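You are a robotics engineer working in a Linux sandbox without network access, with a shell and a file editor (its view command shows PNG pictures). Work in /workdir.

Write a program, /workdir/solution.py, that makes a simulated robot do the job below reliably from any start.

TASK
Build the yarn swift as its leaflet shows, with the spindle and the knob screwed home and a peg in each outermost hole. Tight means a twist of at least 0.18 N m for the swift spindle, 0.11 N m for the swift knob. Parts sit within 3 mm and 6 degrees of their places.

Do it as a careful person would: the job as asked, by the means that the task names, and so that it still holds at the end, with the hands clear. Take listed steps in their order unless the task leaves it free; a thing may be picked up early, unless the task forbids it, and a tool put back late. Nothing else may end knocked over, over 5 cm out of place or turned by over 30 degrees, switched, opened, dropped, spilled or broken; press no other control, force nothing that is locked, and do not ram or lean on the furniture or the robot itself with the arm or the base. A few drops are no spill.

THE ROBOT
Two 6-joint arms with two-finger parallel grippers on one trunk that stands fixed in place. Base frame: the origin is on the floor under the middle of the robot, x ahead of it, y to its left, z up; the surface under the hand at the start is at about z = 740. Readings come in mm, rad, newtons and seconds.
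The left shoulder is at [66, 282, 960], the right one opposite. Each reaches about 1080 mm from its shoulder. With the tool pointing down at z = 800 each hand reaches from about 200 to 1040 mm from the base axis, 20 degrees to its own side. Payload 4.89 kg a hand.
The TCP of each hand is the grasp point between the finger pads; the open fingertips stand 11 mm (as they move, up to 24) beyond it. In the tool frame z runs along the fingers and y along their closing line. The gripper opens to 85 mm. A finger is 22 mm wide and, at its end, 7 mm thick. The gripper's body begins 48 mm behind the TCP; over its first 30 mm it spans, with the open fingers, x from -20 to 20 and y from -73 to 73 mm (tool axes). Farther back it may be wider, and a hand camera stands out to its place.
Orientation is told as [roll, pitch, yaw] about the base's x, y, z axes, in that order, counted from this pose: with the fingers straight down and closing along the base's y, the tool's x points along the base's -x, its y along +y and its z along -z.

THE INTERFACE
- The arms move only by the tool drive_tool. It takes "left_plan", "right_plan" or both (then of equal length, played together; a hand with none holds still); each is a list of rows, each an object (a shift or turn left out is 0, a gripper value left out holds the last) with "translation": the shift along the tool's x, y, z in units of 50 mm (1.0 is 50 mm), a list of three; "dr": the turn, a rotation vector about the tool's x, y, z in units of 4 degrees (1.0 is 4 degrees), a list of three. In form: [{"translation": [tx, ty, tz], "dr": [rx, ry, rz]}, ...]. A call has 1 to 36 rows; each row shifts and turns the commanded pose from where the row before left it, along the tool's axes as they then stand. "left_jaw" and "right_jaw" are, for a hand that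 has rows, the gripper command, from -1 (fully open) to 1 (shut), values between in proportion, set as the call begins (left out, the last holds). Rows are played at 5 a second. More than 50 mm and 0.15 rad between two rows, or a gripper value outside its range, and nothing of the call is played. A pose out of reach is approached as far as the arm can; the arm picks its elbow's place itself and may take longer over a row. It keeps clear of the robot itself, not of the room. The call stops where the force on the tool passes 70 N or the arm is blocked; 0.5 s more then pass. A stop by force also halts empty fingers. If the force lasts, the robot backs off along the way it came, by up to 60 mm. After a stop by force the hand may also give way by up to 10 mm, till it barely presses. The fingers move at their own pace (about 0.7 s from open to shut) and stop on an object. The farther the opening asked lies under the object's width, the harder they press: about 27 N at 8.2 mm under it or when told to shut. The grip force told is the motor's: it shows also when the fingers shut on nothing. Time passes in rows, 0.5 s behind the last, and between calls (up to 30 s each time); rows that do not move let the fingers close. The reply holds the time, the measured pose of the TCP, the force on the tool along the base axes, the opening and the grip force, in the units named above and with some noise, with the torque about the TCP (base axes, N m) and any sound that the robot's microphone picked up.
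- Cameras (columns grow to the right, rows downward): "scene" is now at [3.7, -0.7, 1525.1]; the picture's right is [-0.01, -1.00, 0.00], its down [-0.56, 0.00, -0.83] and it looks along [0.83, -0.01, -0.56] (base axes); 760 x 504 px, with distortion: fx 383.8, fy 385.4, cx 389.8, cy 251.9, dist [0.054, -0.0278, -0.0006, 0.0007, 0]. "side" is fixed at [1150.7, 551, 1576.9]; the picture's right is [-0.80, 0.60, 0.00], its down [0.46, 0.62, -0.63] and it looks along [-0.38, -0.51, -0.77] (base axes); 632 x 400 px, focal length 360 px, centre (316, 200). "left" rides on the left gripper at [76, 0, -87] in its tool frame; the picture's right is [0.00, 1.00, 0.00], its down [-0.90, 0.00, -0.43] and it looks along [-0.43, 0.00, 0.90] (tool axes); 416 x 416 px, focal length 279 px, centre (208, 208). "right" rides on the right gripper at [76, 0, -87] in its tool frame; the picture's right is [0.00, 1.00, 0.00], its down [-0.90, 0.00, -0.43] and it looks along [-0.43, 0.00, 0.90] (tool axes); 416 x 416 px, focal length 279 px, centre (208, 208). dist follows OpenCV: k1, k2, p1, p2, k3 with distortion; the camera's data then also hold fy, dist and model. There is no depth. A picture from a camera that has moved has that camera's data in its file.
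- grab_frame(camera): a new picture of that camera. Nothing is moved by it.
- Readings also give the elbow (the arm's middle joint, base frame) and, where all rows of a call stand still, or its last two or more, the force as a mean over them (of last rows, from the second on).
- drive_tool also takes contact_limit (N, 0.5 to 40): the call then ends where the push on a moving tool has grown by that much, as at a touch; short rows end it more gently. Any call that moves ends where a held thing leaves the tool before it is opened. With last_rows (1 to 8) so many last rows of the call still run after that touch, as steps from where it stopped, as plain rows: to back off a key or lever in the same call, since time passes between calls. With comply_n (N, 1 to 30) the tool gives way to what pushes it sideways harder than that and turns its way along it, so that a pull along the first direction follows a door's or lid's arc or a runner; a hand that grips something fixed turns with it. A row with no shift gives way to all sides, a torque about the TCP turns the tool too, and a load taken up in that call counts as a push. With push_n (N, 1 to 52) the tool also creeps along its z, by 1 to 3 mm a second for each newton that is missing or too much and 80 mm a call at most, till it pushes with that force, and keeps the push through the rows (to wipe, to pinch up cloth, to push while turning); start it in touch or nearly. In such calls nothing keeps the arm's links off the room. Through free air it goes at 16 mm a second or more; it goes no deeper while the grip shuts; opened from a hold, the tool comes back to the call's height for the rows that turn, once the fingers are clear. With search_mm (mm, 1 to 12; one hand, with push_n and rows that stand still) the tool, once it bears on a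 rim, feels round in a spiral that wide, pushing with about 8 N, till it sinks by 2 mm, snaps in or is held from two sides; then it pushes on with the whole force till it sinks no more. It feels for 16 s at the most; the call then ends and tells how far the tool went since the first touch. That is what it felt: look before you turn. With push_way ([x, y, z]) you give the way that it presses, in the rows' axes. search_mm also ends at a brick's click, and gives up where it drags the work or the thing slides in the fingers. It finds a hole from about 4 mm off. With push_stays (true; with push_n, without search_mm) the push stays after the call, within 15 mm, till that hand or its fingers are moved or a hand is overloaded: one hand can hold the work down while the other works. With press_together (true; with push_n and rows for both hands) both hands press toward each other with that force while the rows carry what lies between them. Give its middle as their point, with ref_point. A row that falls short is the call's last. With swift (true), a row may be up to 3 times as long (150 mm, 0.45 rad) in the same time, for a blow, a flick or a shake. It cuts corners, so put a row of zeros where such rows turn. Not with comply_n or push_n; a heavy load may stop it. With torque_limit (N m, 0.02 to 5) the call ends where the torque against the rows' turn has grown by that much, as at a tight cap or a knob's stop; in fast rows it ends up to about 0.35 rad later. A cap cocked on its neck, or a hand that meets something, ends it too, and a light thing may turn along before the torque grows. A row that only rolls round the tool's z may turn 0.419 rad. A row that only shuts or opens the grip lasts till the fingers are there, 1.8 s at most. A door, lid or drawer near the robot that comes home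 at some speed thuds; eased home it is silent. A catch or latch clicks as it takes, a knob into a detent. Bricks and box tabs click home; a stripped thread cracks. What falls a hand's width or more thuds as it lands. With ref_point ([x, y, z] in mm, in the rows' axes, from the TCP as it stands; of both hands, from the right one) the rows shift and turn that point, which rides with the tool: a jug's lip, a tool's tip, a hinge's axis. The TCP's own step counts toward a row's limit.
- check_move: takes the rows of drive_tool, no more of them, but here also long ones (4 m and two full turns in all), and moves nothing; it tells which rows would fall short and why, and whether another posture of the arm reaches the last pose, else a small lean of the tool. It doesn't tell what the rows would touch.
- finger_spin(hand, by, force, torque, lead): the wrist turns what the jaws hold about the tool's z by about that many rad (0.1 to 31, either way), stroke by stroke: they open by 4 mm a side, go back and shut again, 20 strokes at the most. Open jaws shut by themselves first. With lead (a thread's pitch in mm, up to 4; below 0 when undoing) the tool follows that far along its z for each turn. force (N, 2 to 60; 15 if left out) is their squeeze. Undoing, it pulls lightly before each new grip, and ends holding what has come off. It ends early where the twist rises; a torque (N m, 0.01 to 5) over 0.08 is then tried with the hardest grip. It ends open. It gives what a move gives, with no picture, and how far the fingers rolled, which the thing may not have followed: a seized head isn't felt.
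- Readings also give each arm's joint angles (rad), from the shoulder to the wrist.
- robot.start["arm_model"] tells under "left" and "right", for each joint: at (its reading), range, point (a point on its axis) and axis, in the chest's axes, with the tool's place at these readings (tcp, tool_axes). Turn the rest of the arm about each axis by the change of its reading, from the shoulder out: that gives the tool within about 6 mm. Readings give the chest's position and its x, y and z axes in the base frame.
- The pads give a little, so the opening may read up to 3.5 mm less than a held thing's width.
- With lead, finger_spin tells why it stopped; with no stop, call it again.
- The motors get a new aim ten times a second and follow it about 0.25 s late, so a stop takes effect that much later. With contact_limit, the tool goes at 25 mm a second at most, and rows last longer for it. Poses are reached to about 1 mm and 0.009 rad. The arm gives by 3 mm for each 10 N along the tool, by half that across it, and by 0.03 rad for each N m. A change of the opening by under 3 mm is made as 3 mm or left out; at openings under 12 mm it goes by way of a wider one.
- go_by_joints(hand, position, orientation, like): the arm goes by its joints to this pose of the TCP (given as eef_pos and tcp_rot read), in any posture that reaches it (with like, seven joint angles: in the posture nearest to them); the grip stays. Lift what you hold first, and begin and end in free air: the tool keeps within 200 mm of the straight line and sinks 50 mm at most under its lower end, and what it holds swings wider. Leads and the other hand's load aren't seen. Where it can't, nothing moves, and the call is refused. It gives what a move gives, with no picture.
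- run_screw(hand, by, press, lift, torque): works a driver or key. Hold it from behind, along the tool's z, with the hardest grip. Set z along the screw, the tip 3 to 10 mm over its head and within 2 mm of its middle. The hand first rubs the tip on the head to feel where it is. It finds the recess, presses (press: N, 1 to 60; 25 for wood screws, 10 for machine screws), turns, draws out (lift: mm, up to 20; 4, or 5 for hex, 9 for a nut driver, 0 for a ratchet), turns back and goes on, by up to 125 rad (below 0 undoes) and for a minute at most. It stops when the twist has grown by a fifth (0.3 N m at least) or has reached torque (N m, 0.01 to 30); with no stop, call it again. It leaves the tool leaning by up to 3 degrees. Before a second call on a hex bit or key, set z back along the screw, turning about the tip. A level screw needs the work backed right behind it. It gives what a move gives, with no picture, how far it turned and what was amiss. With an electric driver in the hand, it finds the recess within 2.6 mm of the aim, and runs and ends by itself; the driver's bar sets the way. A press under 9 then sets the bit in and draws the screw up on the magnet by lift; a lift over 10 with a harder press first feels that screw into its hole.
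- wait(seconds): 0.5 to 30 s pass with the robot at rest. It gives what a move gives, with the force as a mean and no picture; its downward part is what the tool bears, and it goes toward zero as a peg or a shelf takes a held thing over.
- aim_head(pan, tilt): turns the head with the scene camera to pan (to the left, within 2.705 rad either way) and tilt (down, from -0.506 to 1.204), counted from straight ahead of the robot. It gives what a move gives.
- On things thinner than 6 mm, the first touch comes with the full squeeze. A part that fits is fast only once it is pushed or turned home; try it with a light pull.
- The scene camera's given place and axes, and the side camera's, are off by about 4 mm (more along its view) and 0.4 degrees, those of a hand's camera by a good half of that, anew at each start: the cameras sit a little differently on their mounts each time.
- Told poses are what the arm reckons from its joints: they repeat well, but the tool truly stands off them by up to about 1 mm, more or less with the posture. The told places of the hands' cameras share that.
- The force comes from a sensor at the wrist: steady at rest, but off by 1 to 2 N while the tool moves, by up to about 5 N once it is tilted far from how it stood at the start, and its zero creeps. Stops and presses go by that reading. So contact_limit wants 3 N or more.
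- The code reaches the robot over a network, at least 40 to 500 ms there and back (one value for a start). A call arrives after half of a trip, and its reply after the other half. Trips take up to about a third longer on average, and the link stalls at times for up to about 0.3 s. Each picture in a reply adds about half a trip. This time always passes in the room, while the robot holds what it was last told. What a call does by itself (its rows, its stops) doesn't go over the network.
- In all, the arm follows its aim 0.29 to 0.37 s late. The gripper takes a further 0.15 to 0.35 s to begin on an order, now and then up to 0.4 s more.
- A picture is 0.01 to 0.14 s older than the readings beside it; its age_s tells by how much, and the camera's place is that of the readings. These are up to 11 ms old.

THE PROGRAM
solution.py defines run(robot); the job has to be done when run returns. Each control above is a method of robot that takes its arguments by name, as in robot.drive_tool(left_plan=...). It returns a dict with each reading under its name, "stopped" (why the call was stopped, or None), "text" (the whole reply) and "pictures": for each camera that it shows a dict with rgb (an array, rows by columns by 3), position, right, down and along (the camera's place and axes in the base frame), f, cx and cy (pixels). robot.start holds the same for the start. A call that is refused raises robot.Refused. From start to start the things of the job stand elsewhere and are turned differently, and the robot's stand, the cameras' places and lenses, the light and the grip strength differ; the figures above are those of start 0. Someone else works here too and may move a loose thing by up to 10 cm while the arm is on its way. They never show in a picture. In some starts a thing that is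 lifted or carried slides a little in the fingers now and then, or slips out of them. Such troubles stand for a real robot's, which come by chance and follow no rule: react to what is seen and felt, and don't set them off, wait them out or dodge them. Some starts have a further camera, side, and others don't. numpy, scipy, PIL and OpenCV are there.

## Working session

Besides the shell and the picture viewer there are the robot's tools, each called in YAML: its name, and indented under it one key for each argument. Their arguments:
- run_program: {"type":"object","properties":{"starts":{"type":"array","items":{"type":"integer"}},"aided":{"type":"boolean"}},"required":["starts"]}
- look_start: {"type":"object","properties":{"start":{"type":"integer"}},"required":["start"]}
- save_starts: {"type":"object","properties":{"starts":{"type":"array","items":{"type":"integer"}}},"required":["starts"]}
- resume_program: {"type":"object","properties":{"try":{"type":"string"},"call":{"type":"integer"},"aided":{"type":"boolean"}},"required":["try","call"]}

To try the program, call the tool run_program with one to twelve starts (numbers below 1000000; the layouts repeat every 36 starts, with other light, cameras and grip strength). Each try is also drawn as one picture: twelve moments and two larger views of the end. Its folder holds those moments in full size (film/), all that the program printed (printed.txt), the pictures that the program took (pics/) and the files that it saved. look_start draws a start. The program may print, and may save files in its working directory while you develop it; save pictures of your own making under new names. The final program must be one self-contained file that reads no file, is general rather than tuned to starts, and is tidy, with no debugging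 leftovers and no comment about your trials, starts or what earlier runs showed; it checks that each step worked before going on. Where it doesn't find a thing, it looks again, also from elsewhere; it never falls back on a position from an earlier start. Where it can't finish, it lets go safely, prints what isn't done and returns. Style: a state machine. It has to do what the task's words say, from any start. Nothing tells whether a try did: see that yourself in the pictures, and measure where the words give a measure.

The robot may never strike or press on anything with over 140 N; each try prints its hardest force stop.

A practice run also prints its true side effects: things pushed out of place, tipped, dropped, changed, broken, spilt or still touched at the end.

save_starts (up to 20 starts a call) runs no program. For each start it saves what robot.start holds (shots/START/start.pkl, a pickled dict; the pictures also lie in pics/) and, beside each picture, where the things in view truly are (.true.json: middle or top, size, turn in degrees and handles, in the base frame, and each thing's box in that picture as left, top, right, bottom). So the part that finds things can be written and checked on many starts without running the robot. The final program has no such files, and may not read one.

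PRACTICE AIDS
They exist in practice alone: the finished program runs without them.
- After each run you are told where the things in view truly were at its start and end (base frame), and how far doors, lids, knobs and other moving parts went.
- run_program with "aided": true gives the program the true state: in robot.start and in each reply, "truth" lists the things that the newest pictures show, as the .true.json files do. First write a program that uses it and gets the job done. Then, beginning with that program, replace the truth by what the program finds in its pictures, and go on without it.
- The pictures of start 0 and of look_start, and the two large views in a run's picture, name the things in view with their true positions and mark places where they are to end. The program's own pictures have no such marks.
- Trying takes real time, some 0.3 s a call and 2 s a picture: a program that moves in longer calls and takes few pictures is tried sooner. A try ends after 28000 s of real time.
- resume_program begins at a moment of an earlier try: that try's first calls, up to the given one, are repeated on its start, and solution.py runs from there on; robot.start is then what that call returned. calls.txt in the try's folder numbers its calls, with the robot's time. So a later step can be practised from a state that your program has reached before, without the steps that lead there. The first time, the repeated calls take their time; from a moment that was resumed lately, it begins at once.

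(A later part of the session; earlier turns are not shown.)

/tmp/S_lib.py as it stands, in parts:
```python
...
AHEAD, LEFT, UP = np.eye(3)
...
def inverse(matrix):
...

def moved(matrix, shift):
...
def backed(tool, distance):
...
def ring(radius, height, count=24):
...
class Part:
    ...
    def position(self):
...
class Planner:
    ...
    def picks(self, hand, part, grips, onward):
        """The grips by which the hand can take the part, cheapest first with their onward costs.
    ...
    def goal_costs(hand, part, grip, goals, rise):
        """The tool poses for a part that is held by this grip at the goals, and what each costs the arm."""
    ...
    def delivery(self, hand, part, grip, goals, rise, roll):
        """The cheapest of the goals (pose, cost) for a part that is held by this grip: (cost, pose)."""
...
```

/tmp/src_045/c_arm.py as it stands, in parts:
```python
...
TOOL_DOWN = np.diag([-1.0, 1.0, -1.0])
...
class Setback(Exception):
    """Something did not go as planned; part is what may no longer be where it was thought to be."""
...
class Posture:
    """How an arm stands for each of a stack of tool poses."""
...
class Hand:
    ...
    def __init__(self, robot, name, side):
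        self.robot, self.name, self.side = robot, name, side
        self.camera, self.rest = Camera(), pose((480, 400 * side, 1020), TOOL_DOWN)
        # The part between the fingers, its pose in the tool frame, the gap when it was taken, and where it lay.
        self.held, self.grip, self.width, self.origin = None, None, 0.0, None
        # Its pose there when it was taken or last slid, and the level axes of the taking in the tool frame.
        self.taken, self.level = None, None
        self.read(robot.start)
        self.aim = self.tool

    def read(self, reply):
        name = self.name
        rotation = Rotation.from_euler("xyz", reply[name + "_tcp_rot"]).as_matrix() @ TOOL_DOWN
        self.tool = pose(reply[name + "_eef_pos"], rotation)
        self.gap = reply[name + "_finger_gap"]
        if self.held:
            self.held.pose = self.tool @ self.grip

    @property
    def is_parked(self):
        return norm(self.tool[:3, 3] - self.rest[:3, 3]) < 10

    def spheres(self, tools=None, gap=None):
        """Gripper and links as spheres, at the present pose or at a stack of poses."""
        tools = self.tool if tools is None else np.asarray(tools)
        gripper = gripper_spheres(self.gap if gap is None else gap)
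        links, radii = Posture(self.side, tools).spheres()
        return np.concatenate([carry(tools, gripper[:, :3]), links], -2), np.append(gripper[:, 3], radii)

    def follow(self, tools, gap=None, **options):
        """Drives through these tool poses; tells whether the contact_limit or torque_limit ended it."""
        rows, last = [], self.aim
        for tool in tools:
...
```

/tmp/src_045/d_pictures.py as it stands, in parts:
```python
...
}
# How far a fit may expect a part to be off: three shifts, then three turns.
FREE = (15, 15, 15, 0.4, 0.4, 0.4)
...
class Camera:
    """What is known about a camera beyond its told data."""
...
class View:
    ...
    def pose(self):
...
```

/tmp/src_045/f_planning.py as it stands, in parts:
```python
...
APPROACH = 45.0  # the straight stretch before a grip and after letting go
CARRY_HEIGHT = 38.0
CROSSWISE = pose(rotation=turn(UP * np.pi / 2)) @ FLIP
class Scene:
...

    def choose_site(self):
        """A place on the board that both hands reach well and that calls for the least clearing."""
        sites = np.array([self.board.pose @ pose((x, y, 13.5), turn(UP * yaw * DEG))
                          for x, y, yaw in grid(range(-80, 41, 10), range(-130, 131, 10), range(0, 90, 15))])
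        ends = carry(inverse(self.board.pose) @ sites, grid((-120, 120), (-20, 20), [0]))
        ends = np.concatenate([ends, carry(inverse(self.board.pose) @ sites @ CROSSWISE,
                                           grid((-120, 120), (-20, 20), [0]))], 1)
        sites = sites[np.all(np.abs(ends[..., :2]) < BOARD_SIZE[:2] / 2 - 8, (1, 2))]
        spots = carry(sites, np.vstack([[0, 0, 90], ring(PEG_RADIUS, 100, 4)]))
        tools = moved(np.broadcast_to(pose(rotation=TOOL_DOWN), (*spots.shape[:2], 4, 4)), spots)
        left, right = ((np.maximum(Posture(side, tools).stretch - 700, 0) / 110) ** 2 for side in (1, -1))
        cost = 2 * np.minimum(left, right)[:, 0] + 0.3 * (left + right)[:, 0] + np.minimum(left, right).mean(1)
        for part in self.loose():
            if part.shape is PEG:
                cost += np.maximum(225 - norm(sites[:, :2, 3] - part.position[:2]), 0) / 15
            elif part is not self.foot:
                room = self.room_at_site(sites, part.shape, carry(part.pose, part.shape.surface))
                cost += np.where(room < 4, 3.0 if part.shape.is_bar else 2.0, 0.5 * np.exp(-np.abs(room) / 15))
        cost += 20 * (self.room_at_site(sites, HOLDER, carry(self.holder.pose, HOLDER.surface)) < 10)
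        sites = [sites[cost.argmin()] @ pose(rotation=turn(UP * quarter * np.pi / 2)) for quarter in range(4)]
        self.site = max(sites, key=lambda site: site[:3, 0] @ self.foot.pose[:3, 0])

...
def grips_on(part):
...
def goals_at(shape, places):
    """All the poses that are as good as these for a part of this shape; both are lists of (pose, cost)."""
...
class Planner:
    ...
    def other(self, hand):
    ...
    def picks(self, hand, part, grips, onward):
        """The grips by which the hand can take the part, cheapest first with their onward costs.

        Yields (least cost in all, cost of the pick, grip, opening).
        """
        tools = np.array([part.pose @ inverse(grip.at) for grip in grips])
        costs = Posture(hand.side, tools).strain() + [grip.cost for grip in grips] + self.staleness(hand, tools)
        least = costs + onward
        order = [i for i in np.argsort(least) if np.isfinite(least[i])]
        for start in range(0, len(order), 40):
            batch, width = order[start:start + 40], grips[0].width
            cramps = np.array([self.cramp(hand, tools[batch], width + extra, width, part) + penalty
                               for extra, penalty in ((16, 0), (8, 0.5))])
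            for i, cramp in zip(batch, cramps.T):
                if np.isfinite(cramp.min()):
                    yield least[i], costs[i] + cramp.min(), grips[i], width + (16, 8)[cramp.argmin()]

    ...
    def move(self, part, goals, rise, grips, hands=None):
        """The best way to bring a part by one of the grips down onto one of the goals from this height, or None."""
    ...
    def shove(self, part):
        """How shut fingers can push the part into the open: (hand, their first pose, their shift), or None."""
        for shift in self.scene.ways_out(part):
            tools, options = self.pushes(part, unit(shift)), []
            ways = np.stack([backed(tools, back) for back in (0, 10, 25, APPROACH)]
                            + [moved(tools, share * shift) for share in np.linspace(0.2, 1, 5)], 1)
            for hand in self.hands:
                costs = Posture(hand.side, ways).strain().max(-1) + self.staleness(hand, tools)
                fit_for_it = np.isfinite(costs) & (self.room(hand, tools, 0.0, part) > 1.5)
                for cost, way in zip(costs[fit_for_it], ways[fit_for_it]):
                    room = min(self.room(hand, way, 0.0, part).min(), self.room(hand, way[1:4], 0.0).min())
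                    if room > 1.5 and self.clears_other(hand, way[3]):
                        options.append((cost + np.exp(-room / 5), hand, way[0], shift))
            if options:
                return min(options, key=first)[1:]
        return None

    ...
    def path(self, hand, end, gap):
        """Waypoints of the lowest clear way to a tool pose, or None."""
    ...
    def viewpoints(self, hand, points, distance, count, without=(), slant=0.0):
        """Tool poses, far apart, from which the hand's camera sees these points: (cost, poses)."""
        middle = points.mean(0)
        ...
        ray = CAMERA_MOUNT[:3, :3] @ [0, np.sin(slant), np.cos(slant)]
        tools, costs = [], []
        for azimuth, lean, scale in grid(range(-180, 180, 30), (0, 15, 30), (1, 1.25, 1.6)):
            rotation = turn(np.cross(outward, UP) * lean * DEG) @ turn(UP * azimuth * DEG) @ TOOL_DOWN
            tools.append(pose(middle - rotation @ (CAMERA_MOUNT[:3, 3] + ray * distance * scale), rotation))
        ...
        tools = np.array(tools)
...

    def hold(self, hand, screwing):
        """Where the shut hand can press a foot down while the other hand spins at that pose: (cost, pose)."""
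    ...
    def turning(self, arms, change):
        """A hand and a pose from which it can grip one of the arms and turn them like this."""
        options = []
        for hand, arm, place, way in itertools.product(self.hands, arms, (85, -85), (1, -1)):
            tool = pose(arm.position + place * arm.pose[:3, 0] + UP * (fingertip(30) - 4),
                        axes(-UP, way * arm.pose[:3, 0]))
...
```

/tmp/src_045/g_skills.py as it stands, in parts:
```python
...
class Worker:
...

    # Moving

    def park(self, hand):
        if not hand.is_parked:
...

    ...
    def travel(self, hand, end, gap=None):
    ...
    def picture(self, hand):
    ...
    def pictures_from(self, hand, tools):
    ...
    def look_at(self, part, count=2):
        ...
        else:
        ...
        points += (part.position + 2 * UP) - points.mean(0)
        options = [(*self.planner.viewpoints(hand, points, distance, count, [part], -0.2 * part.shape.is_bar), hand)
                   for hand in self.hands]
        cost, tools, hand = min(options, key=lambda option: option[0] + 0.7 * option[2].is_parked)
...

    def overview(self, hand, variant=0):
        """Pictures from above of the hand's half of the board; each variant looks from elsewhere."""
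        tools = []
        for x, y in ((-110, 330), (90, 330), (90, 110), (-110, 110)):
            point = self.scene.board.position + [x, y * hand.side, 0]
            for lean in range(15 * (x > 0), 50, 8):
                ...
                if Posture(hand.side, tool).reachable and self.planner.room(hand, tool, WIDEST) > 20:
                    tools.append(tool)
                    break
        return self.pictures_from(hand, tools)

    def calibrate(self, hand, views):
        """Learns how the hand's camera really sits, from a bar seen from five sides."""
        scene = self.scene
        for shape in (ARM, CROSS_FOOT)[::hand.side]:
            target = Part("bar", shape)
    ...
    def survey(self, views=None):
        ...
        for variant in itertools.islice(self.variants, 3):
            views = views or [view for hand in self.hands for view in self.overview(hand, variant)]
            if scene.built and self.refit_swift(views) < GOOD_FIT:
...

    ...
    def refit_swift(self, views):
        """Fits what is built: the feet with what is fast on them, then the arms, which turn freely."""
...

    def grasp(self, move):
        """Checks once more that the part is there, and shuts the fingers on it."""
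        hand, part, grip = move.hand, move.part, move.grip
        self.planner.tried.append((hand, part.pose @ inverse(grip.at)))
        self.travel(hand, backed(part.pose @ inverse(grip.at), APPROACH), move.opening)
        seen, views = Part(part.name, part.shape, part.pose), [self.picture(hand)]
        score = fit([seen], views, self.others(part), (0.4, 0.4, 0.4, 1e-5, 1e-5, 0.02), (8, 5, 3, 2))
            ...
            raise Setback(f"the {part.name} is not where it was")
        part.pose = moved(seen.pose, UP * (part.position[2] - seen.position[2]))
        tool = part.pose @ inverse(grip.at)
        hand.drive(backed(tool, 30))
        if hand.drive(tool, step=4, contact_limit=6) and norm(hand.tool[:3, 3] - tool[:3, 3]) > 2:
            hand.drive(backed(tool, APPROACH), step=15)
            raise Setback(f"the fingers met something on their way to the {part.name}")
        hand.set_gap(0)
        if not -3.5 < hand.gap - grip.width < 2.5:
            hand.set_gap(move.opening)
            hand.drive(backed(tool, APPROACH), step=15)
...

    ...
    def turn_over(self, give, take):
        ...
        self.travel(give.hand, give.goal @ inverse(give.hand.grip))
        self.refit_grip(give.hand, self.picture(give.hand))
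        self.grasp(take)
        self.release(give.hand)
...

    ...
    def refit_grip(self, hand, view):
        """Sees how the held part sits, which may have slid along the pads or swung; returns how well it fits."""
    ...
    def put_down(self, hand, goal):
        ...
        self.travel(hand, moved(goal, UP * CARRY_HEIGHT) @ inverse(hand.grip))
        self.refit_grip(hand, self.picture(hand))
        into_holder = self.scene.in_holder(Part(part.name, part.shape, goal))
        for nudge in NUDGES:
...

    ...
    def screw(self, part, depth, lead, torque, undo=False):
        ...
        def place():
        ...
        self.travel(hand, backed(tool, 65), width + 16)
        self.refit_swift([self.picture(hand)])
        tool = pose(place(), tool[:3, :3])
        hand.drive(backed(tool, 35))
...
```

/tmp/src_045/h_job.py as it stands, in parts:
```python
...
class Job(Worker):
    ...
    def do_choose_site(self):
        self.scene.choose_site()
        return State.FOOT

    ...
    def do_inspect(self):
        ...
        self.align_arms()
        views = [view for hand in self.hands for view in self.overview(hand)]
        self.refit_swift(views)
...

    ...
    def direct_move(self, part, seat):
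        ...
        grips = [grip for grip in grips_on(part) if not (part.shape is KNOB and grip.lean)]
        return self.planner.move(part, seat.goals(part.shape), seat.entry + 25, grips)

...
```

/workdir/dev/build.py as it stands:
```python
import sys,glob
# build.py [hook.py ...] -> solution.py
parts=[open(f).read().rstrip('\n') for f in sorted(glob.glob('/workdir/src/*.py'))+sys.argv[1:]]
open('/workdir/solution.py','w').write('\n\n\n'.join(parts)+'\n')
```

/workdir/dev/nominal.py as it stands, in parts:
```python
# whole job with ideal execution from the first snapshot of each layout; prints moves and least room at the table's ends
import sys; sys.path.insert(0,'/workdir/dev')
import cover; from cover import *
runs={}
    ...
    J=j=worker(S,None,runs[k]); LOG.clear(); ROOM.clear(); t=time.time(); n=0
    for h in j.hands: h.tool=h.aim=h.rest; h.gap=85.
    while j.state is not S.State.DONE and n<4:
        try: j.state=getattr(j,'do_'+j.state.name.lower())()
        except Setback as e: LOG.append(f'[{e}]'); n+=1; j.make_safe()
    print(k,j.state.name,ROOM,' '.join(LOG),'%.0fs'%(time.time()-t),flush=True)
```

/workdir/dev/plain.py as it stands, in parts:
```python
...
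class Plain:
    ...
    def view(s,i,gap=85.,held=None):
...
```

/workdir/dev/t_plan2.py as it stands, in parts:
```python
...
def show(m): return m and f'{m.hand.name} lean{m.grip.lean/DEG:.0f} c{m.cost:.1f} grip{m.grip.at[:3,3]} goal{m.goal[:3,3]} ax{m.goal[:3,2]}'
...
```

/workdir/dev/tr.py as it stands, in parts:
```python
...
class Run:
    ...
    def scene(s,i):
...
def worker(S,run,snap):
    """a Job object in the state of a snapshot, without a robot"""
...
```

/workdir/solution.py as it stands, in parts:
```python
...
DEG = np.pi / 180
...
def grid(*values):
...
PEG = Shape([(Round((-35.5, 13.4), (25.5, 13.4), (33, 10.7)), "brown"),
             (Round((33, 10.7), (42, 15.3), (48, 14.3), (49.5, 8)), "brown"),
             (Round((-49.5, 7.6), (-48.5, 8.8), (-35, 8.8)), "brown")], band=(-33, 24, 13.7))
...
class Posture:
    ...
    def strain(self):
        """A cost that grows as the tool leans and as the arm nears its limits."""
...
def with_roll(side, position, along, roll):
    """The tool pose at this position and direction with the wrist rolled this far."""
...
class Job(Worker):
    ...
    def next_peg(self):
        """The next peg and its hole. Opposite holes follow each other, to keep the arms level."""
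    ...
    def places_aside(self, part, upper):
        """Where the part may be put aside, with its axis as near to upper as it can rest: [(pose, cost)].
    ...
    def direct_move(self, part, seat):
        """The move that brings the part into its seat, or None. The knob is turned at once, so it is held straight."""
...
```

```bash
cd /workdir; python - <<'E'
def sub(f,a,b):
    s=open(f).read(); assert s.count(a)==1,(f,a,s.count(a)); open(f,'w').write(s.replace(a,b))
sub('src/c_arm.py','''        self.camera, self.rest = Camera(), pose((480, 400 * side, 1020), TOOL_DOWN)
''','''        self.camera, self.rest = Camera(), pose((480, 400 * side, 1020), TOOL_DOWN)
        self.blind = False  # a hand whose camera is of no use goes by what the other one sees
''')
sub('src/d_pictures.py','''# How far a fit may expect''','''BURNT_OUT = 215  # a camera that shows the board brighter than this cannot tell the pale parts from it
# How far a fit may expect''')
sub('src/f_planning.py','''    def choose_site(self):
        """A place on the board that both hands reach well and that calls for the least clearing."""''','''    def choose_site(self, builders):
        """A place on the board that both hands reach, the builders all over, and that calls for the least clearing."""''')
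sub('src/f_planning.py','''        left, right = ((np.maximum(Posture(side, tools).stretch - 700, 0) / 110) ** 2 for side in (1, -1))
        cost = 2 * np.minimum(left, right)[:, 0] + 0.3 * (left + right)[:, 0] + np.minimum(left, right).mean(1)
''','''        strains = {side: (np.maximum(Posture(side, tools).stretch - 700, 0) / 110) ** 2 for side in (1, -1)}
        least = np.min([strains[hand.side] for hand in builders], 0)
        cost = 2 * least[:, 0] + 0.3 * sum(strains.values())[:, 0] + least.mean(1)
''')
sub('src/f_planning.py','''        least = costs + onward
''','''        costs += 2 * hand.blind
        least = costs + onward
''')
sub('src/g_skills.py','''    # Moving

''','''    @property
    def seeing(self):
        return [hand for hand in self.hands if not hand.blind]

    # Moving

''')
sub('src/g_skills.py','''[part], -0.2 * part.shape.is_bar), hand)
                   for hand in self.hands]''','''[part], -0.2 * part.shape.is_bar), hand)
                   for hand in self.seeing]''')
sub('src/g_skills.py','''        """Pictures from above of the hand's half of the board; each variant looks from elsewhere."""
        tools = []
        for x, y in ((-110, 330), (90, 330), (90, 110), (-110, 110)):
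''','''        """Pictures of the hand's half of the board, and of a blind hand's; each variant looks from elsewhere."""
        tools, spots = [], ((-110, 330), (90, 330), (90, 110), (-110, 110))
        for x, y in spots:
''')
sub('src/g_skills.py','''                    tools.append(tool)
                    break
        return self.pictures_from(hand, tools)
''','''                    tools.append(tool)
                    break
        for x, y in spots[::-1] if self.planner.other(hand).blind else ():
            points = self.scene.board.position + [x, -y * hand.side, 0] + ring(70, 20, 4)
            cost, far = self.planner.viewpoints(hand, points, 340 - 30 * variant, 1, slant=-0.2)
            tools += far if np.isfinite(cost) else []
        return self.pictures_from(hand, tools)
''')
sub('src/g_skills.py','''[view for hand in self.hands for view in self.overview(hand, variant)]''','''[view for hand in self.seeing for view in self.overview(hand, variant)]''')
sub('src/g_skills.py','''    def grasp(self, move):
        """Checks once more that the part is there, and shuts the fingers on it."""
        hand, part, grip = move.hand, move.part, move.grip
        self.planner.tried.append((hand, part.pose @ inverse(grip.at)))
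        self.travel(hand, backed(part.pose @ inverse(grip.at), APPROACH), move.opening)
        seen,''','''    def confirm(self, hand, part):
        """Checks from just over the part that it is still there."""
        seen,''')
sub('src/g_skills.py','''        part.pose = moved(seen.pose, UP * (part.position[2] - seen.position[2]))
        tool =''','''        part.pose = moved(seen.pose, UP * (part.position[2] - seen.position[2]))

    def grasp(self, move):
        hand, part, grip = move.hand, move.part, move.grip
        self.planner.tried.append((hand, part.pose @ inverse(grip.at)))
        self.travel(hand, backed(part.pose @ inverse(grip.at), APPROACH), move.opening)
        if not hand.blind:
            self.confirm(hand, part)
        tool =''')
sub('src/g_skills.py','''        self.refit_grip(give.hand, self.picture(give.hand))
''','''        if not give.hand.blind:
            self.refit_grip(give.hand, self.picture(give.hand))
''')
sub('src/g_skills.py','''        self.refit_grip(hand, self.picture(hand))
        into_holder''','''        if not hand.blind:
            self.refit_grip(hand, self.picture(hand))
        into_holder''')
sub('src/g_skills.py','''        options = []
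        for hand in self.hands:
            tool = with_roll''','''        options = []
        for hand in self.seeing:
            tool = with_roll''')
sub('src/h_job.py','''        for hand in self.hands:
            own = self.overview(hand)
            if hand not in self.calibrated:
''','''        for hand in self.seeing:
            own = self.overview(hand)
            if hand.camera.brightness > BURNT_OUT and len(self.seeing) > 1:
                hand.blind = True
                raise Setback(f"the {hand.name} camera is overexposed, so the other one has to do all the looking")
            if hand not in self.calibrated:
''')
sub('src/h_job.py','self.scene.choose_site()','self.scene.choose_site(self.seeing)')
sub('src/h_job.py','''[view for hand in self.hands for view in self.overview(hand)]''','''[view for hand in self.seeing for view in self.overview(hand)]''')
sub('src/h_job.py','''seat.entry + 25, grips)''','''seat.entry + 25, grips, self.seeing)''')
sub('dev/nominal.py','''h.gap=85.
''','''h.gap=85.; h.blind=h.name==os.environ.get('BLIND')
''')
sub('dev/nominal.py','import sys;','import sys,os;')
sub('dev/nominal.py',"LOG.append(f'[{e}]'); n+=1","LOG.append(f'[{j.state.name}: {e}]'); n+=1")
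E
awk 'length>120' src/*.py; cd dev; export OMP_NUM_THREADS=1 OPENBLAS_NUM_THREADS=1
python - <<'E'
import sys; sys.path.insert(0,'/workdir/dev'); import data,plain
S=data.lib(); P=plain.Plain(S,'043_start455')
for i in range(8): v=P.view(i); print(round(float(v.camera.brightness)),end=' ')
E
(BLIND=left timeout 420 python nominal.py 23 0 13 26 29 > /tmp/nom_l.txt 2>&1 &) ; sleep 3; BLIND=right timeout 420 python nominal.py 23 0 13 26 29 > /tmp/nom_r.txt 2>&1; sleep 5; cat /tmp/nom_l.txt; echo; cat /tmp/nom_r.txt
```

```text
243 226 245 247 242 242 252 249 23 DONE {'right': 104, 'left': 133} Rsw1 Rcr2 Rsp6 Rsp3 holdl45 Rwa2 Lar8 Rar1 Lar8 Rar1 Rwa3 Rkn0 holdl58 Rpe0 Rpe1 Rpe2 Rpe1 48s
0 DONE {'right': 136, 'left': 131} Rsw1 Rcr2 Rsp5 holdl45 Rwa1 Rar6 Lar7 Rar1 Lwa7 Rwa1 Rkn0 holdl58 Rpe0 Rpe2 Rpe0 Rpe0 70s
13 TIGHTEN_SPINDLE {'right': 105, 'left': 259} Lkn6 Rsw4 Rcr2 Rsp5 Rsp3 holdl52 [TIGHTEN_SPINDLE: there is no clear way for the right hand] holdl52 [TIGHTEN_SPINDLE: there is no clear way for the right hand] holdl52 [TIGHTEN_SPINDLE: there is no clear way for the right hand] holdl52 [TIGHTEN_SPINDLE: there is no clear way for the right hand] 55s
26 DONE {'right': 105, 'left': 60} Rkn3 Rsw1 Rcr2 Rsp3 holdl45 Rwa3 Rar4 Lar6 Rar2 Rwa1 Rkn0 holdl58 Rpe0 Rpe1 Rpe0 Rpe1 28s
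29 UPPER_ARM {'right': 146, 'left': 261} Lar5 Rsw3 Rcr2 Rsp4 holdl45 Rwa3 Rar3 [UPPER_ARM: the arm lies where the hands cannot look at it] [UPPER_ARM: the arm lies where the hands cannot look at it] [UPPER_ARM: the arm lies where the hands cannot look at it] [UPPER_ARM: the arm lies where the hands cannot look at it] 12s

23 PEGS {'left': 132, 'right': 103} Lsw0 Lcr4 Rsp8 Lsp3 holdr45 Lwa1 Lar1 Lar1 Lwa4 Lkn1 holdr58 Lpe2 Lpe3 Lpe4 noshove [PEGS: the fingers cannot get at the peg] noshove [PEGS: the fingers cannot get at the peg] noshove [PEGS: the fingers cannot get at the peg] noshove [PEGS: the fingers cannot get at the peg] 180s
0 DONE {'left': 126, 'right': 248} Lsw1 Lcr3 Lsp6 Lsp3 holdr45 Lwa2 Lar1 Lar1 Lwa1 Lkn0 holdr58 Lpe3 Lpe2 Lpe3 Lpe4 57s
13 DONE {'left': 165, 'right': 128} Lkn4 Lsw0 Lcr2 Lsp3 holdr45 Lwa2 Lar1 Lar1 Lwa1 Lkn0 holdr58 Lpe2 Lpe0 Lpe0 Lpe1 28s
```

```bash
cd /workdir; cmp solution.py /tmp/solution_045.py && echo "solution.py is still 045"; python - <<'E'
def sub(f,a,b):
    s=open(f).read(); assert s.count(a)==1,(f,a,s.count(a)); open(f,'w').write(s.replace(a,b))
sub('src/f_planning.py','''        tools, costs = [], []
        for azimuth, lean, scale in grid(range(-180, 180, 30), (0, 15, 30), (1, 1.25, 1.6)):
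''','''        leans, scales = ((0, 20, 40), (1, 1.4, 1.8, 2.2)) if self.other(hand).blind else ((0, 15, 30), (1, 1.25, 1.6))
        tools, costs = [], []
        for azimuth, lean, scale in grid(range(-180, 180, 30), leans, scales):
''')
sub('src/g_skills.py','''        options = []
        for hand in self.seeing:
            tool = with_roll(hand.side, place(), -UP, 0.0)
            cost, press = self.planner.hold(self.planner.other(hand), tool)
            options.append((cost + Posture(hand.side, backed(tool, APPROACH)).strain(), hand, tool, press))
''','''        options = []
        for hand in self.hands:
            tool = with_roll(hand.side, place(), -UP, 0.0)
            cost, press = self.planner.hold(self.planner.other(hand), tool)
            cost += Posture(hand.side, backed(tool, APPROACH)).strain() + hand.blind
            options.append((cost, hand, tool, press))
''')
sub('src/g_skills.py','''        self.refit_swift([self.picture(hand)])
        tool = pose(place()''','''        if not hand.blind:
            self.refit_swift([self.picture(hand)])
        tool = pose(place()''')
E
awk 'length>120' src/*.py; cd dev; export OMP_NUM_THREADS=1 OPENBLAS_NUM_THREADS=1
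cat > /tmp/tb.py <<'E'
import sys,os; sys.path.insert(0,'/workdir/dev'); sys.argv=['x','99']
from nominal import *
j=worker(S,None,runs[23]); sc=j.scene
for h in j.hands: h.tool=h.aim=h.rest; h.gap=85.; h.blind=h.name=='right'
sc.choose_site(j.seeing); F=sc.site; print(F[:3,3])
z=lambda h:moved(F,UP*h)
for p,at in zip([sc.foot,sc.cross_foot,sc.spindle,*sc.washers,*sc.arms,sc.knob],[F,F@CROSSWISE,z(38.5),z(43),z(67),z(55),z(55)@CROSSWISE,z(83)]): p.pose=at; sc.built.append(p)
pegs=sorted(sc.pegs,key=lambda p:p.position[0])
for p,q in zip(pegs[:3],ring(155,98.5,4)): p.pose=F@pose(q); sc.built.append(p)
peg,seat=j.next_peg(); print(peg.position,seat.pose[:3,3],'direct',show(j.direct_move(peg,seat)))
pl=j.places_aside(peg,peg.axis); print(len(pl),[(a[:3,3].round().tolist(),round(c,1)) for a,c in pl[:8]])
print(show(j.planner.move(peg,goals_at(PEG,pl),CARRY_HEIGHT,grips_on(peg))))
h=j.hands[1]; G=grips_on(peg); tools=np.array([peg.pose@inverse(g.at) for g in G]); print(sorted({round(g.lean/DEG) for g in G}))
E
(BLIND=left timeout 300 python nominal.py 13 29 22 7 > /tmp/nom_l.txt 2>&1 &) ; timeout 280 python /tmp/tb.py; sleep 100; cat /tmp/nom_l.txt
```

```text
solution.py is still 045
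99 none
[766.3  42.7 758. ]
[ 934.4 -274.3  806.5] [875.2 -67.7 856.5] direct None
32 [([775.0, -157.0, 757.0], np.float64(1.3)), ([895.0, -178.0, 757.0], np.float64(2.4)), ([778.0, 223.0, 757.0], np.float64(2.4)), ([778.0, 343.0, 757.0], np.float64(3.2)), ([735.0, -137.0, 757.0], np.float64(1.2)), ([855.0, -178.0, 757.0], np.float64(2.3)), ([797.0, 202.0, 757.0], np.float64(2.3)), ([738.0, 303.0, 757.0], np.float64(2.9))]
None
[-45, -30, -15, -8, 0, 8, 15, 30, 45]
```

```bash
cd /workdir/dev; export OMP_NUM_THREADS=1 OPENBLAS_NUM_THREADS=1; cat >> /tmp/tb.py <<'E'
goals=goals_at(PEG,pl); pln=j.planner
kinds=[tuple(g.at[:3,2:].round(2).flat) for g in G]
on={k:pln.goal_costs(h,peg,g,goals,38)[1].min() for k,g in dict(zip(kinds,G)).items()}
t=time.time(); n=0
for i,(least,cost,grip,op) in enumerate(pln.picks(h,peg,G,[on[k] for k in kinds])):
    r,g=pln.delivery(h,peg,grip,goals,38,0.)
    if np.isfinite(r): print(i,round(least,1),round(cost+r,1),grip.at[:3,3]); n+=1
    if n>2 or time.time()-t>150: break
print(i,time.time()-t)
E
timeout 400 python /tmp/tb.py | tail -5; cat /tmp/nom_l.txt
```

```text
[-45, -30, -15, -8, 0, 8, 15, 30, 45]
554 6.5 7.1 [ 3.5  0.  30.8]
555 6.5 7.1 [ 3.5  0.  30.8]
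556 6.5 7.1 [ 3.5  0.  30.8]
556 38.3767306804657
```

```bash
cd /workdir/dev; export OMP_NUM_THREADS=1 OPENBLAS_NUM_THREADS=1; pgrep -af nominal; cat /tmp/nom_l.txt; (BLIND=left timeout 200 python nominal.py 29 22 7 > /tmp/nom_l2.txt 2>&1 &); sleep 2; BLIND=left timeout 200 python -c "
import faulthandler,sys; faulthandler.dump_traceback_later(150)
sys.argv=['x','13']; exec(open('nominal.py').read())" 2>&1 | tail -20; cat /tmp/nom_l2.txt
```

```text
18718 timeout 300 python nominal.py 13 29 22 7
Timeout (0:02:30)!
Thread 0x00007f90a4d1c780 (most recent call first):
  File "/tmp/S_lib.py", line 276 in clearance
  File "/tmp/S_lib.py", line 1316 in room
  File "/tmp/S_lib.py", line 1329 in cramp
  File "/tmp/S_lib.py", line 1371 in delivery
  File "/tmp/S_lib.py", line 1387 in move
  File "/tmp/S_lib.py", line 2361 in move_aside
  File "/tmp/S_lib.py", line 2369 in put_aside
  File "/tmp/S_lib.py", line 2398 in fetch
  File "/tmp/S_lib.py", line 2405 in install
  File "/tmp/S_lib.py", line 2241 in do_upper_washer
  File "<string>", line 23 in <module>
  File "<string>", line 3 in <module>
29 DONE {'right': 96, 'left': 16} Lar5 Rsw3 Rcr2 Rsp4 holdl45 Rwa3 Rar3 Lar8 Rar3 Lwa7 Rwa2 Rkn1 holdl58 Rpe0 Rpe2 Rpe1 Rpe0 96s
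22 DONE {'right': 90, 'left': 152} Rsp4 Rsw4 Rcr2 Rsp3 holdl45 Rwa3 Lar7 Rar2 Lar7 Rar1 Rwa4 Rkn0 holdl58 Rpe0 Rpe2 Rpe0 Rpe1 40s
```

```bash
cd /workdir; pkill -f nominal.py; python dev/build.py; awk 'length>120' solution.py; python -c "import ast;ast.parse(open('solution.py').read())"; diff /tmp/solution_045.py solution.py | grep -c '^[<>]'
```

```text
70
```

run_program:
  starts: [455,390,442]

```text
start 455: the program ran to its end; ended at 1360 s after 468 calls; force stops 0; side effects: none; picture: runs/046_start455/film.png
truly, at the start (base frame, mm): swift foot middle [787.0, 34.0, 758.0], turned 21.0 degrees; cross foot middle [835.0, -193.0, 758.0], turned -1.0 degrees; nylon washer middle [751.0, 152.0, 753.0], turned 52.0 degrees; nylon washer middle [946.0, -14.0, 753.0], turned -159.0 degrees; swift arm middle [876.0, 341.0, 757.0], turned 177.0 degrees; swift arm middle [840.0, 392.0, 757.0], turned -1.0 degrees; yarn peg middle [784.0, -272.0, 806.0], turned -91.0 degrees; yarn peg middle [834.0, -273.0, 806.0], turned -91.0 degrees; yarn peg middle [884.0, -273.0, 806.0], turned -91.0 degrees; yarn peg middle [934.0, -274.0, 806.0], turned -91.0 degrees; swift spindle middle [816.0, -312.0, 763.0], turned -78.0 degrees; swift knob middle [803.0, -89.0, 760.0], turned 61.0 degrees; yarn swift project board middle [837.0, 62.0, 744.0], turned -91.0 degrees; peg holder middle [834.0, -273.0, 760.0], turned -91.0 degrees
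truly, at the end (base frame, mm): swift foot middle [767.0, 36.0, 758.0], turned 44.0 degrees; cross foot middle [767.0, 36.0, 758.0], turned -46.0 degrees; nylon washer middle [767.0, 36.0, 801.0], turned 45.0 degrees; nylon washer middle [767.0, 36.0, 825.0], turned -158.0 degrees; swift arm middle [767.0, 36.0, 813.0], turned 135.0 degrees; swift arm middle [767.0, 36.0, 813.0], turned 45.0 degrees; yarn peg middle [877.0, 146.0, 856.0], turned -70.0 degrees; yarn peg middle [657.0, 146.0, 856.0], turned -72.0 degrees; yarn peg middle [877.0, -73.0, 856.0], turned -84.0 degrees; yarn peg middle [657.0, -73.0, 856.0], turned -73.0 degrees; swift spindle middle [767.0, 36.0, 796.0], turned 85.0 degrees; swift knob middle [767.0, 36.0, 841.0], turned 77.0 degrees
Setback while trying to find the parts: the left camera is overexposed, so the other one has to do all the looking
The yarn swift is built.

start 390: the program ran to its end; ended at 1291 s after 427 calls; force stops 0; side effects: none; picture: runs/046_start390/film.png
truly, at the start (base frame, mm): swift foot middle [824.0, 56.0, 758.0], turned 48.0 degrees; cross foot middle [801.0, -228.0, 758.0], turned 1.0 degrees; nylon washer middle [679.0, 112.0, 753.0], turned 157.0 degrees; nylon washer middle [850.0, 222.0, 753.0], turned 82.0 degrees; swift arm middle [793.0, 282.0, 757.0], turned 1.0 degrees; swift arm middle [792.0, 357.0, 757.0], turned 1.0 degrees; yarn peg middle [753.0, -309.0, 806.0], turned -89.0 degrees; yarn peg middle [803.0, -308.0, 806.0], turned -89.0 degrees; yarn peg middle [853.0, -307.0, 806.0], turned -89.0 degrees; yarn peg middle [903.0, -306.0, 806.0], turned -89.0 degrees; swift spindle middle [936.0, -396.0, 755.0], turned 82.0 degrees; swift knob middle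 [714.0, -162.0, 760.0], turned -131.0 degrees; yarn swift project board middle [797.0, 27.0, 744.0], turned -89.0 degrees; peg holder middle [803.0, -308.0, 760.0], turned -89.0 degrees
truly, at the end (base frame, mm): swift foot middle [730.0, -37.0, 758.0], turned 45.0 degrees; cross foot middle [730.0, -37.0, 758.0], turned -44.0 degrees; nylon washer middle [731.0, -37.0, 801.0], turned 153.0 degrees; nylon washer middle [730.0, -37.0, 825.0], turned 59.0 degrees; swift arm middle [730.0, -37.0, 813.0], turned 46.0 degrees; swift arm middle [730.0, -37.0, 813.0], turned -44.0 degrees; yarn peg middle [839.0, 73.0, 856.0], turned -67.0 degrees; yarn peg middle [622.0, -148.0, 856.0], turned -77.0 degrees; yarn peg middle [619.0, 71.0, 856.0], turned -53.0 degrees; yarn peg middle [842.0, -145.0, 856.0], turned -72.0 degrees; swift spindle middle [730.0, -37.0, 796.0], turned -70.0 degrees; swift knob middle [730.0, -37.0, 841.0], turned -103.0 degrees; peg holder middle [804.0, -308.0, 760.0], turned -89.0 degrees
The yarn swift is built.

start 442: the program ran to its end; ended at 1290 s after 459 calls; force stops 0; side effects: none; picture: runs/046_start442/film.png
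truly, at the start (base frame, mm): swift foot middle [668.0, 71.0, 758.0], turned 93.0 degrees; cross foot middle [787.0, -239.0, 758.0], turned 1.0 degrees; nylon washer middle [749.0, 409.0, 749.0], turned 95.0 degrees; nylon washer middle [934.0, -83.0, 753.0], turned -23.0 degrees; swift arm middle [808.0, 244.0, 757.0], turned -173.0 degrees; swift arm middle [781.0, 346.0, 757.0], turned 1.0 degrees; yarn peg middle [737.0, -320.0, 806.0], turned -89.0 degrees; yarn peg middle [787.0, -319.0, 806.0], turned -89.0 degrees; yarn peg middle [837.0, -319.0, 806.0], turned -89.0 degrees; yarn peg middle [887.0, -318.0, 806.0], turned -89.0 degrees; swift spindle middle [897.0, -360.0, 764.0], turned 1.0 degrees; swift knob middle [807.0, -145.0, 760.0], turned 55.0 degrees; peg holder middle [787.0, -319.0, 760.0], turned -89.0 degrees; yarn swift project board middle [784.0, 16.0, 744.0], turned -89.0 degrees
truly, at the end (base frame, mm): swift foot middle [713.0, 45.0, 758.0], turned 134.0 degrees; cross foot middle [713.0, 45.0, 758.0], turned 45.0 degrees; nylon washer middle [713.0, 45.0, 825.0], turned 94.0 degrees; nylon washer middle [713.0, 45.0, 801.0], turned -16.0 degrees; swift arm middle [713.0, 44.0, 813.0], turned 135.0 degrees; swift arm middle [713.0, 44.0, 813.0], turned 45.0 degrees; yarn peg middle [603.0, -65.0, 856.0], turned -63.0 degrees; yarn peg middle [823.0, 154.0, 856.0], turned -60.0 degrees; yarn peg middle [823.0, -65.0, 856.0], turned -73.0 degrees; yarn peg middle [603.0, 153.0, 856.0], turned -55.0 degrees; swift spindle middle [713.0, 45.0, 796.0], turned 70.0 degrees; swift knob middle [713.0, 45.0, 841.0], turned 84.0 degrees; peg holder middle [788.0, -319.0, 760.0], turned -89.0 degrees
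Setback while trying to put on the upper washer: the washer slipped out of the fingers
The yarn swift is built.
```

```bash
cd /workdir; cmp solution.py runs/046_start455/solution.py && echo same-as-046; cp solution.py /tmp/solution_046.py; diff /tmp/solution_045.py solution.py; echo ---; grep -n -i -E "open\(|pickle|imwrite|imread|truth|debug|TODO|trial run|start [0-9]|layout|sleep" solution.py; grep -n "print(" solution.py; python - <<'E'
import ast,re
s=open('/workdir/solution.py').read(); t=ast.parse(s)
names=[n.name for n in ast.walk(t) if isinstance(n,(ast.FunctionDef,ast.ClassDef))]+[x.id for n in t.body if isinstance(n,ast.Assign) for tg in n.targets for x in ast.walk(tg) if isinstance(x,ast.Name)]
print('used once:',[n for n in set(names) if len(re.findall(r'\b'+n+r'\b',s))<2 and not n.startswith(('do_','__'))])
E
```

```text
same-as-046
394a395
>         self.blind = False  # a hand whose camera is of no use goes by what the other one sees
504a506
> BURNT_OUT = 215  # a camera that shows the board brighter than this cannot tell the pale parts from it
1142,1143c1144,1145
<     def choose_site(self):
<         """A place on the board that both hands reach well and that calls for the least clearing."""
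---
>     def choose_site(self, builders):
>         """A place on the board that both hands reach, the builders all over, and that calls for the least clearing."""
1152,1153c1154,1156
<         left, right = ((np.maximum(Posture(side, tools).stretch - 700, 0) / 110) ** 2 for side in (1, -1))
<         cost = 2 * np.minimum(left, right)[:, 0] + 0.3 * (left + right)[:, 0] + np.minimum(left, right).mean(1)
---
>         strains = {side: (np.maximum(Posture(side, tools).stretch - 700, 0) / 110) ** 2 for side in (1, -1)}
>         least = np.min([strains[hand.side] for hand in builders], 0)
>         cost = 2 * least[:, 0] + 0.3 * sum(strains.values())[:, 0] + least.mean(1)
1334a1338
>         costs += 2 * hand.blind
1514a1519
>         leans, scales = ((0, 20, 40), (1, 1.4, 1.8, 2.2)) if self.other(hand).blind else ((0, 15, 30), (1, 1.25, 1.6))
1516c1521
<         for azimuth, lean, scale in grid(range(-180, 180, 30), (0, 15, 30), (1, 1.25, 1.6)):
---
>         for azimuth, lean, scale in grid(range(-180, 180, 30), leans, scales):
1620a1626,1629
>     @property
>     def seeing(self):
>         return [hand for hand in self.hands if not hand.blind]
> 
1673c1682
<                    for hand in self.hands]
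---
>                    for hand in self.seeing]
1680,1682c1689,1691
<         """Pictures from above of the hand's half of the board; each variant looks from elsewhere."""
<         tools = []
<         for x, y in ((-110, 330), (90, 330), (90, 110), (-110, 110)):
---
>         """Pictures of the hand's half of the board, and of a blind hand's; each variant looks from elsewhere."""
>         tools, spots = [], ((-110, 330), (90, 330), (90, 110), (-110, 110))
>         for x, y in spots:
1690a1700,1703
>         for x, y in spots[::-1] if self.planner.other(hand).blind else ():
>             points = self.scene.board.position + [x, -y * hand.side, 0] + ring(70, 20, 4)
>             cost, far = self.planner.viewpoints(hand, points, 340 - 30 * variant, 1, slant=-0.2)
>             tools += far if np.isfinite(cost) else []
1740c1753
<             views = views or [view for hand in self.hands for view in self.overview(hand, variant)]
---
>             views = views or [view for hand in self.seeing for view in self.overview(hand, variant)]
1850,1854c1863,1864
<     def grasp(self, move):
<         """Checks once more that the part is there, and shuts the fingers on it."""
<         hand, part, grip = move.hand, move.part, move.grip
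<         self.planner.tried.append((hand, part.pose @ inverse(grip.at)))
<         self.travel(hand, backed(part.pose @ inverse(grip.at), APPROACH), move.opening)
---
>     def confirm(self, hand, part):
>         """Checks from just over the part that it is still there."""
1860a1871,1877
> 
>     def grasp(self, move):
>         hand, part, grip = move.hand, move.part, move.grip
>         self.planner.tried.append((hand, part.pose @ inverse(grip.at)))
>         self.travel(hand, backed(part.pose @ inverse(grip.at), APPROACH), move.opening)
>         if not hand.blind:
>             self.confirm(hand, part)
1898c1915,1916
<         self.refit_grip(give.hand, self.picture(give.hand))
---
>         if not give.hand.blind:
>             self.refit_grip(give.hand, self.picture(give.hand))
2028c2046,2047
<         self.refit_grip(hand, self.picture(hand))
---
>         if not hand.blind:
>             self.refit_grip(hand, self.picture(hand))
2072c2091,2092
<             options.append((cost + Posture(hand.side, backed(tool, APPROACH)).strain(), hand, tool, press))
---
>             cost += Posture(hand.side, backed(tool, APPROACH)).strain() + hand.blind
>             options.append((cost, hand, tool, press))
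2078c2098,2099
<         self.refit_swift([self.picture(hand)])
---
>         if not hand.blind:
>             self.refit_swift([self.picture(hand)])
2148c2169
<         for hand in self.hands:
---
>         for hand in self.seeing:
2149a2171,2173
>             if hand.camera.brightness > BURNT_OUT and len(self.seeing) > 1:
>                 hand.blind = True
>                 raise Setback(f"the {hand.name} camera is overexposed, so the other one has to do all the looking")
2162c2186
<         self.scene.choose_site()
---
>         self.scene.choose_site(self.seeing)
2233c2257
<         views = [view for hand in self.hands for view in self.overview(hand)]
---
>         views = [view for hand in self.seeing for view in self.overview(hand)]
2309c2333
<         return self.planner.move(part, seat.goals(part.shape), seat.entry + 25, grips)
---
>         return self.planner.move(part, seat.goals(part.shape), seat.entry + 25, grips, self.seeing)
---
2156:        print("The yarn swift is built.")
2508:            print(f"Setback while trying to {self.state.value}: {setback}")
2526:            print(f"The hands could not be parked: {setback}")
2528:        print("Not done: " + "; ".join(state.value for state in states[states.index(self.state):-1]) + ".")
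used once: []
```

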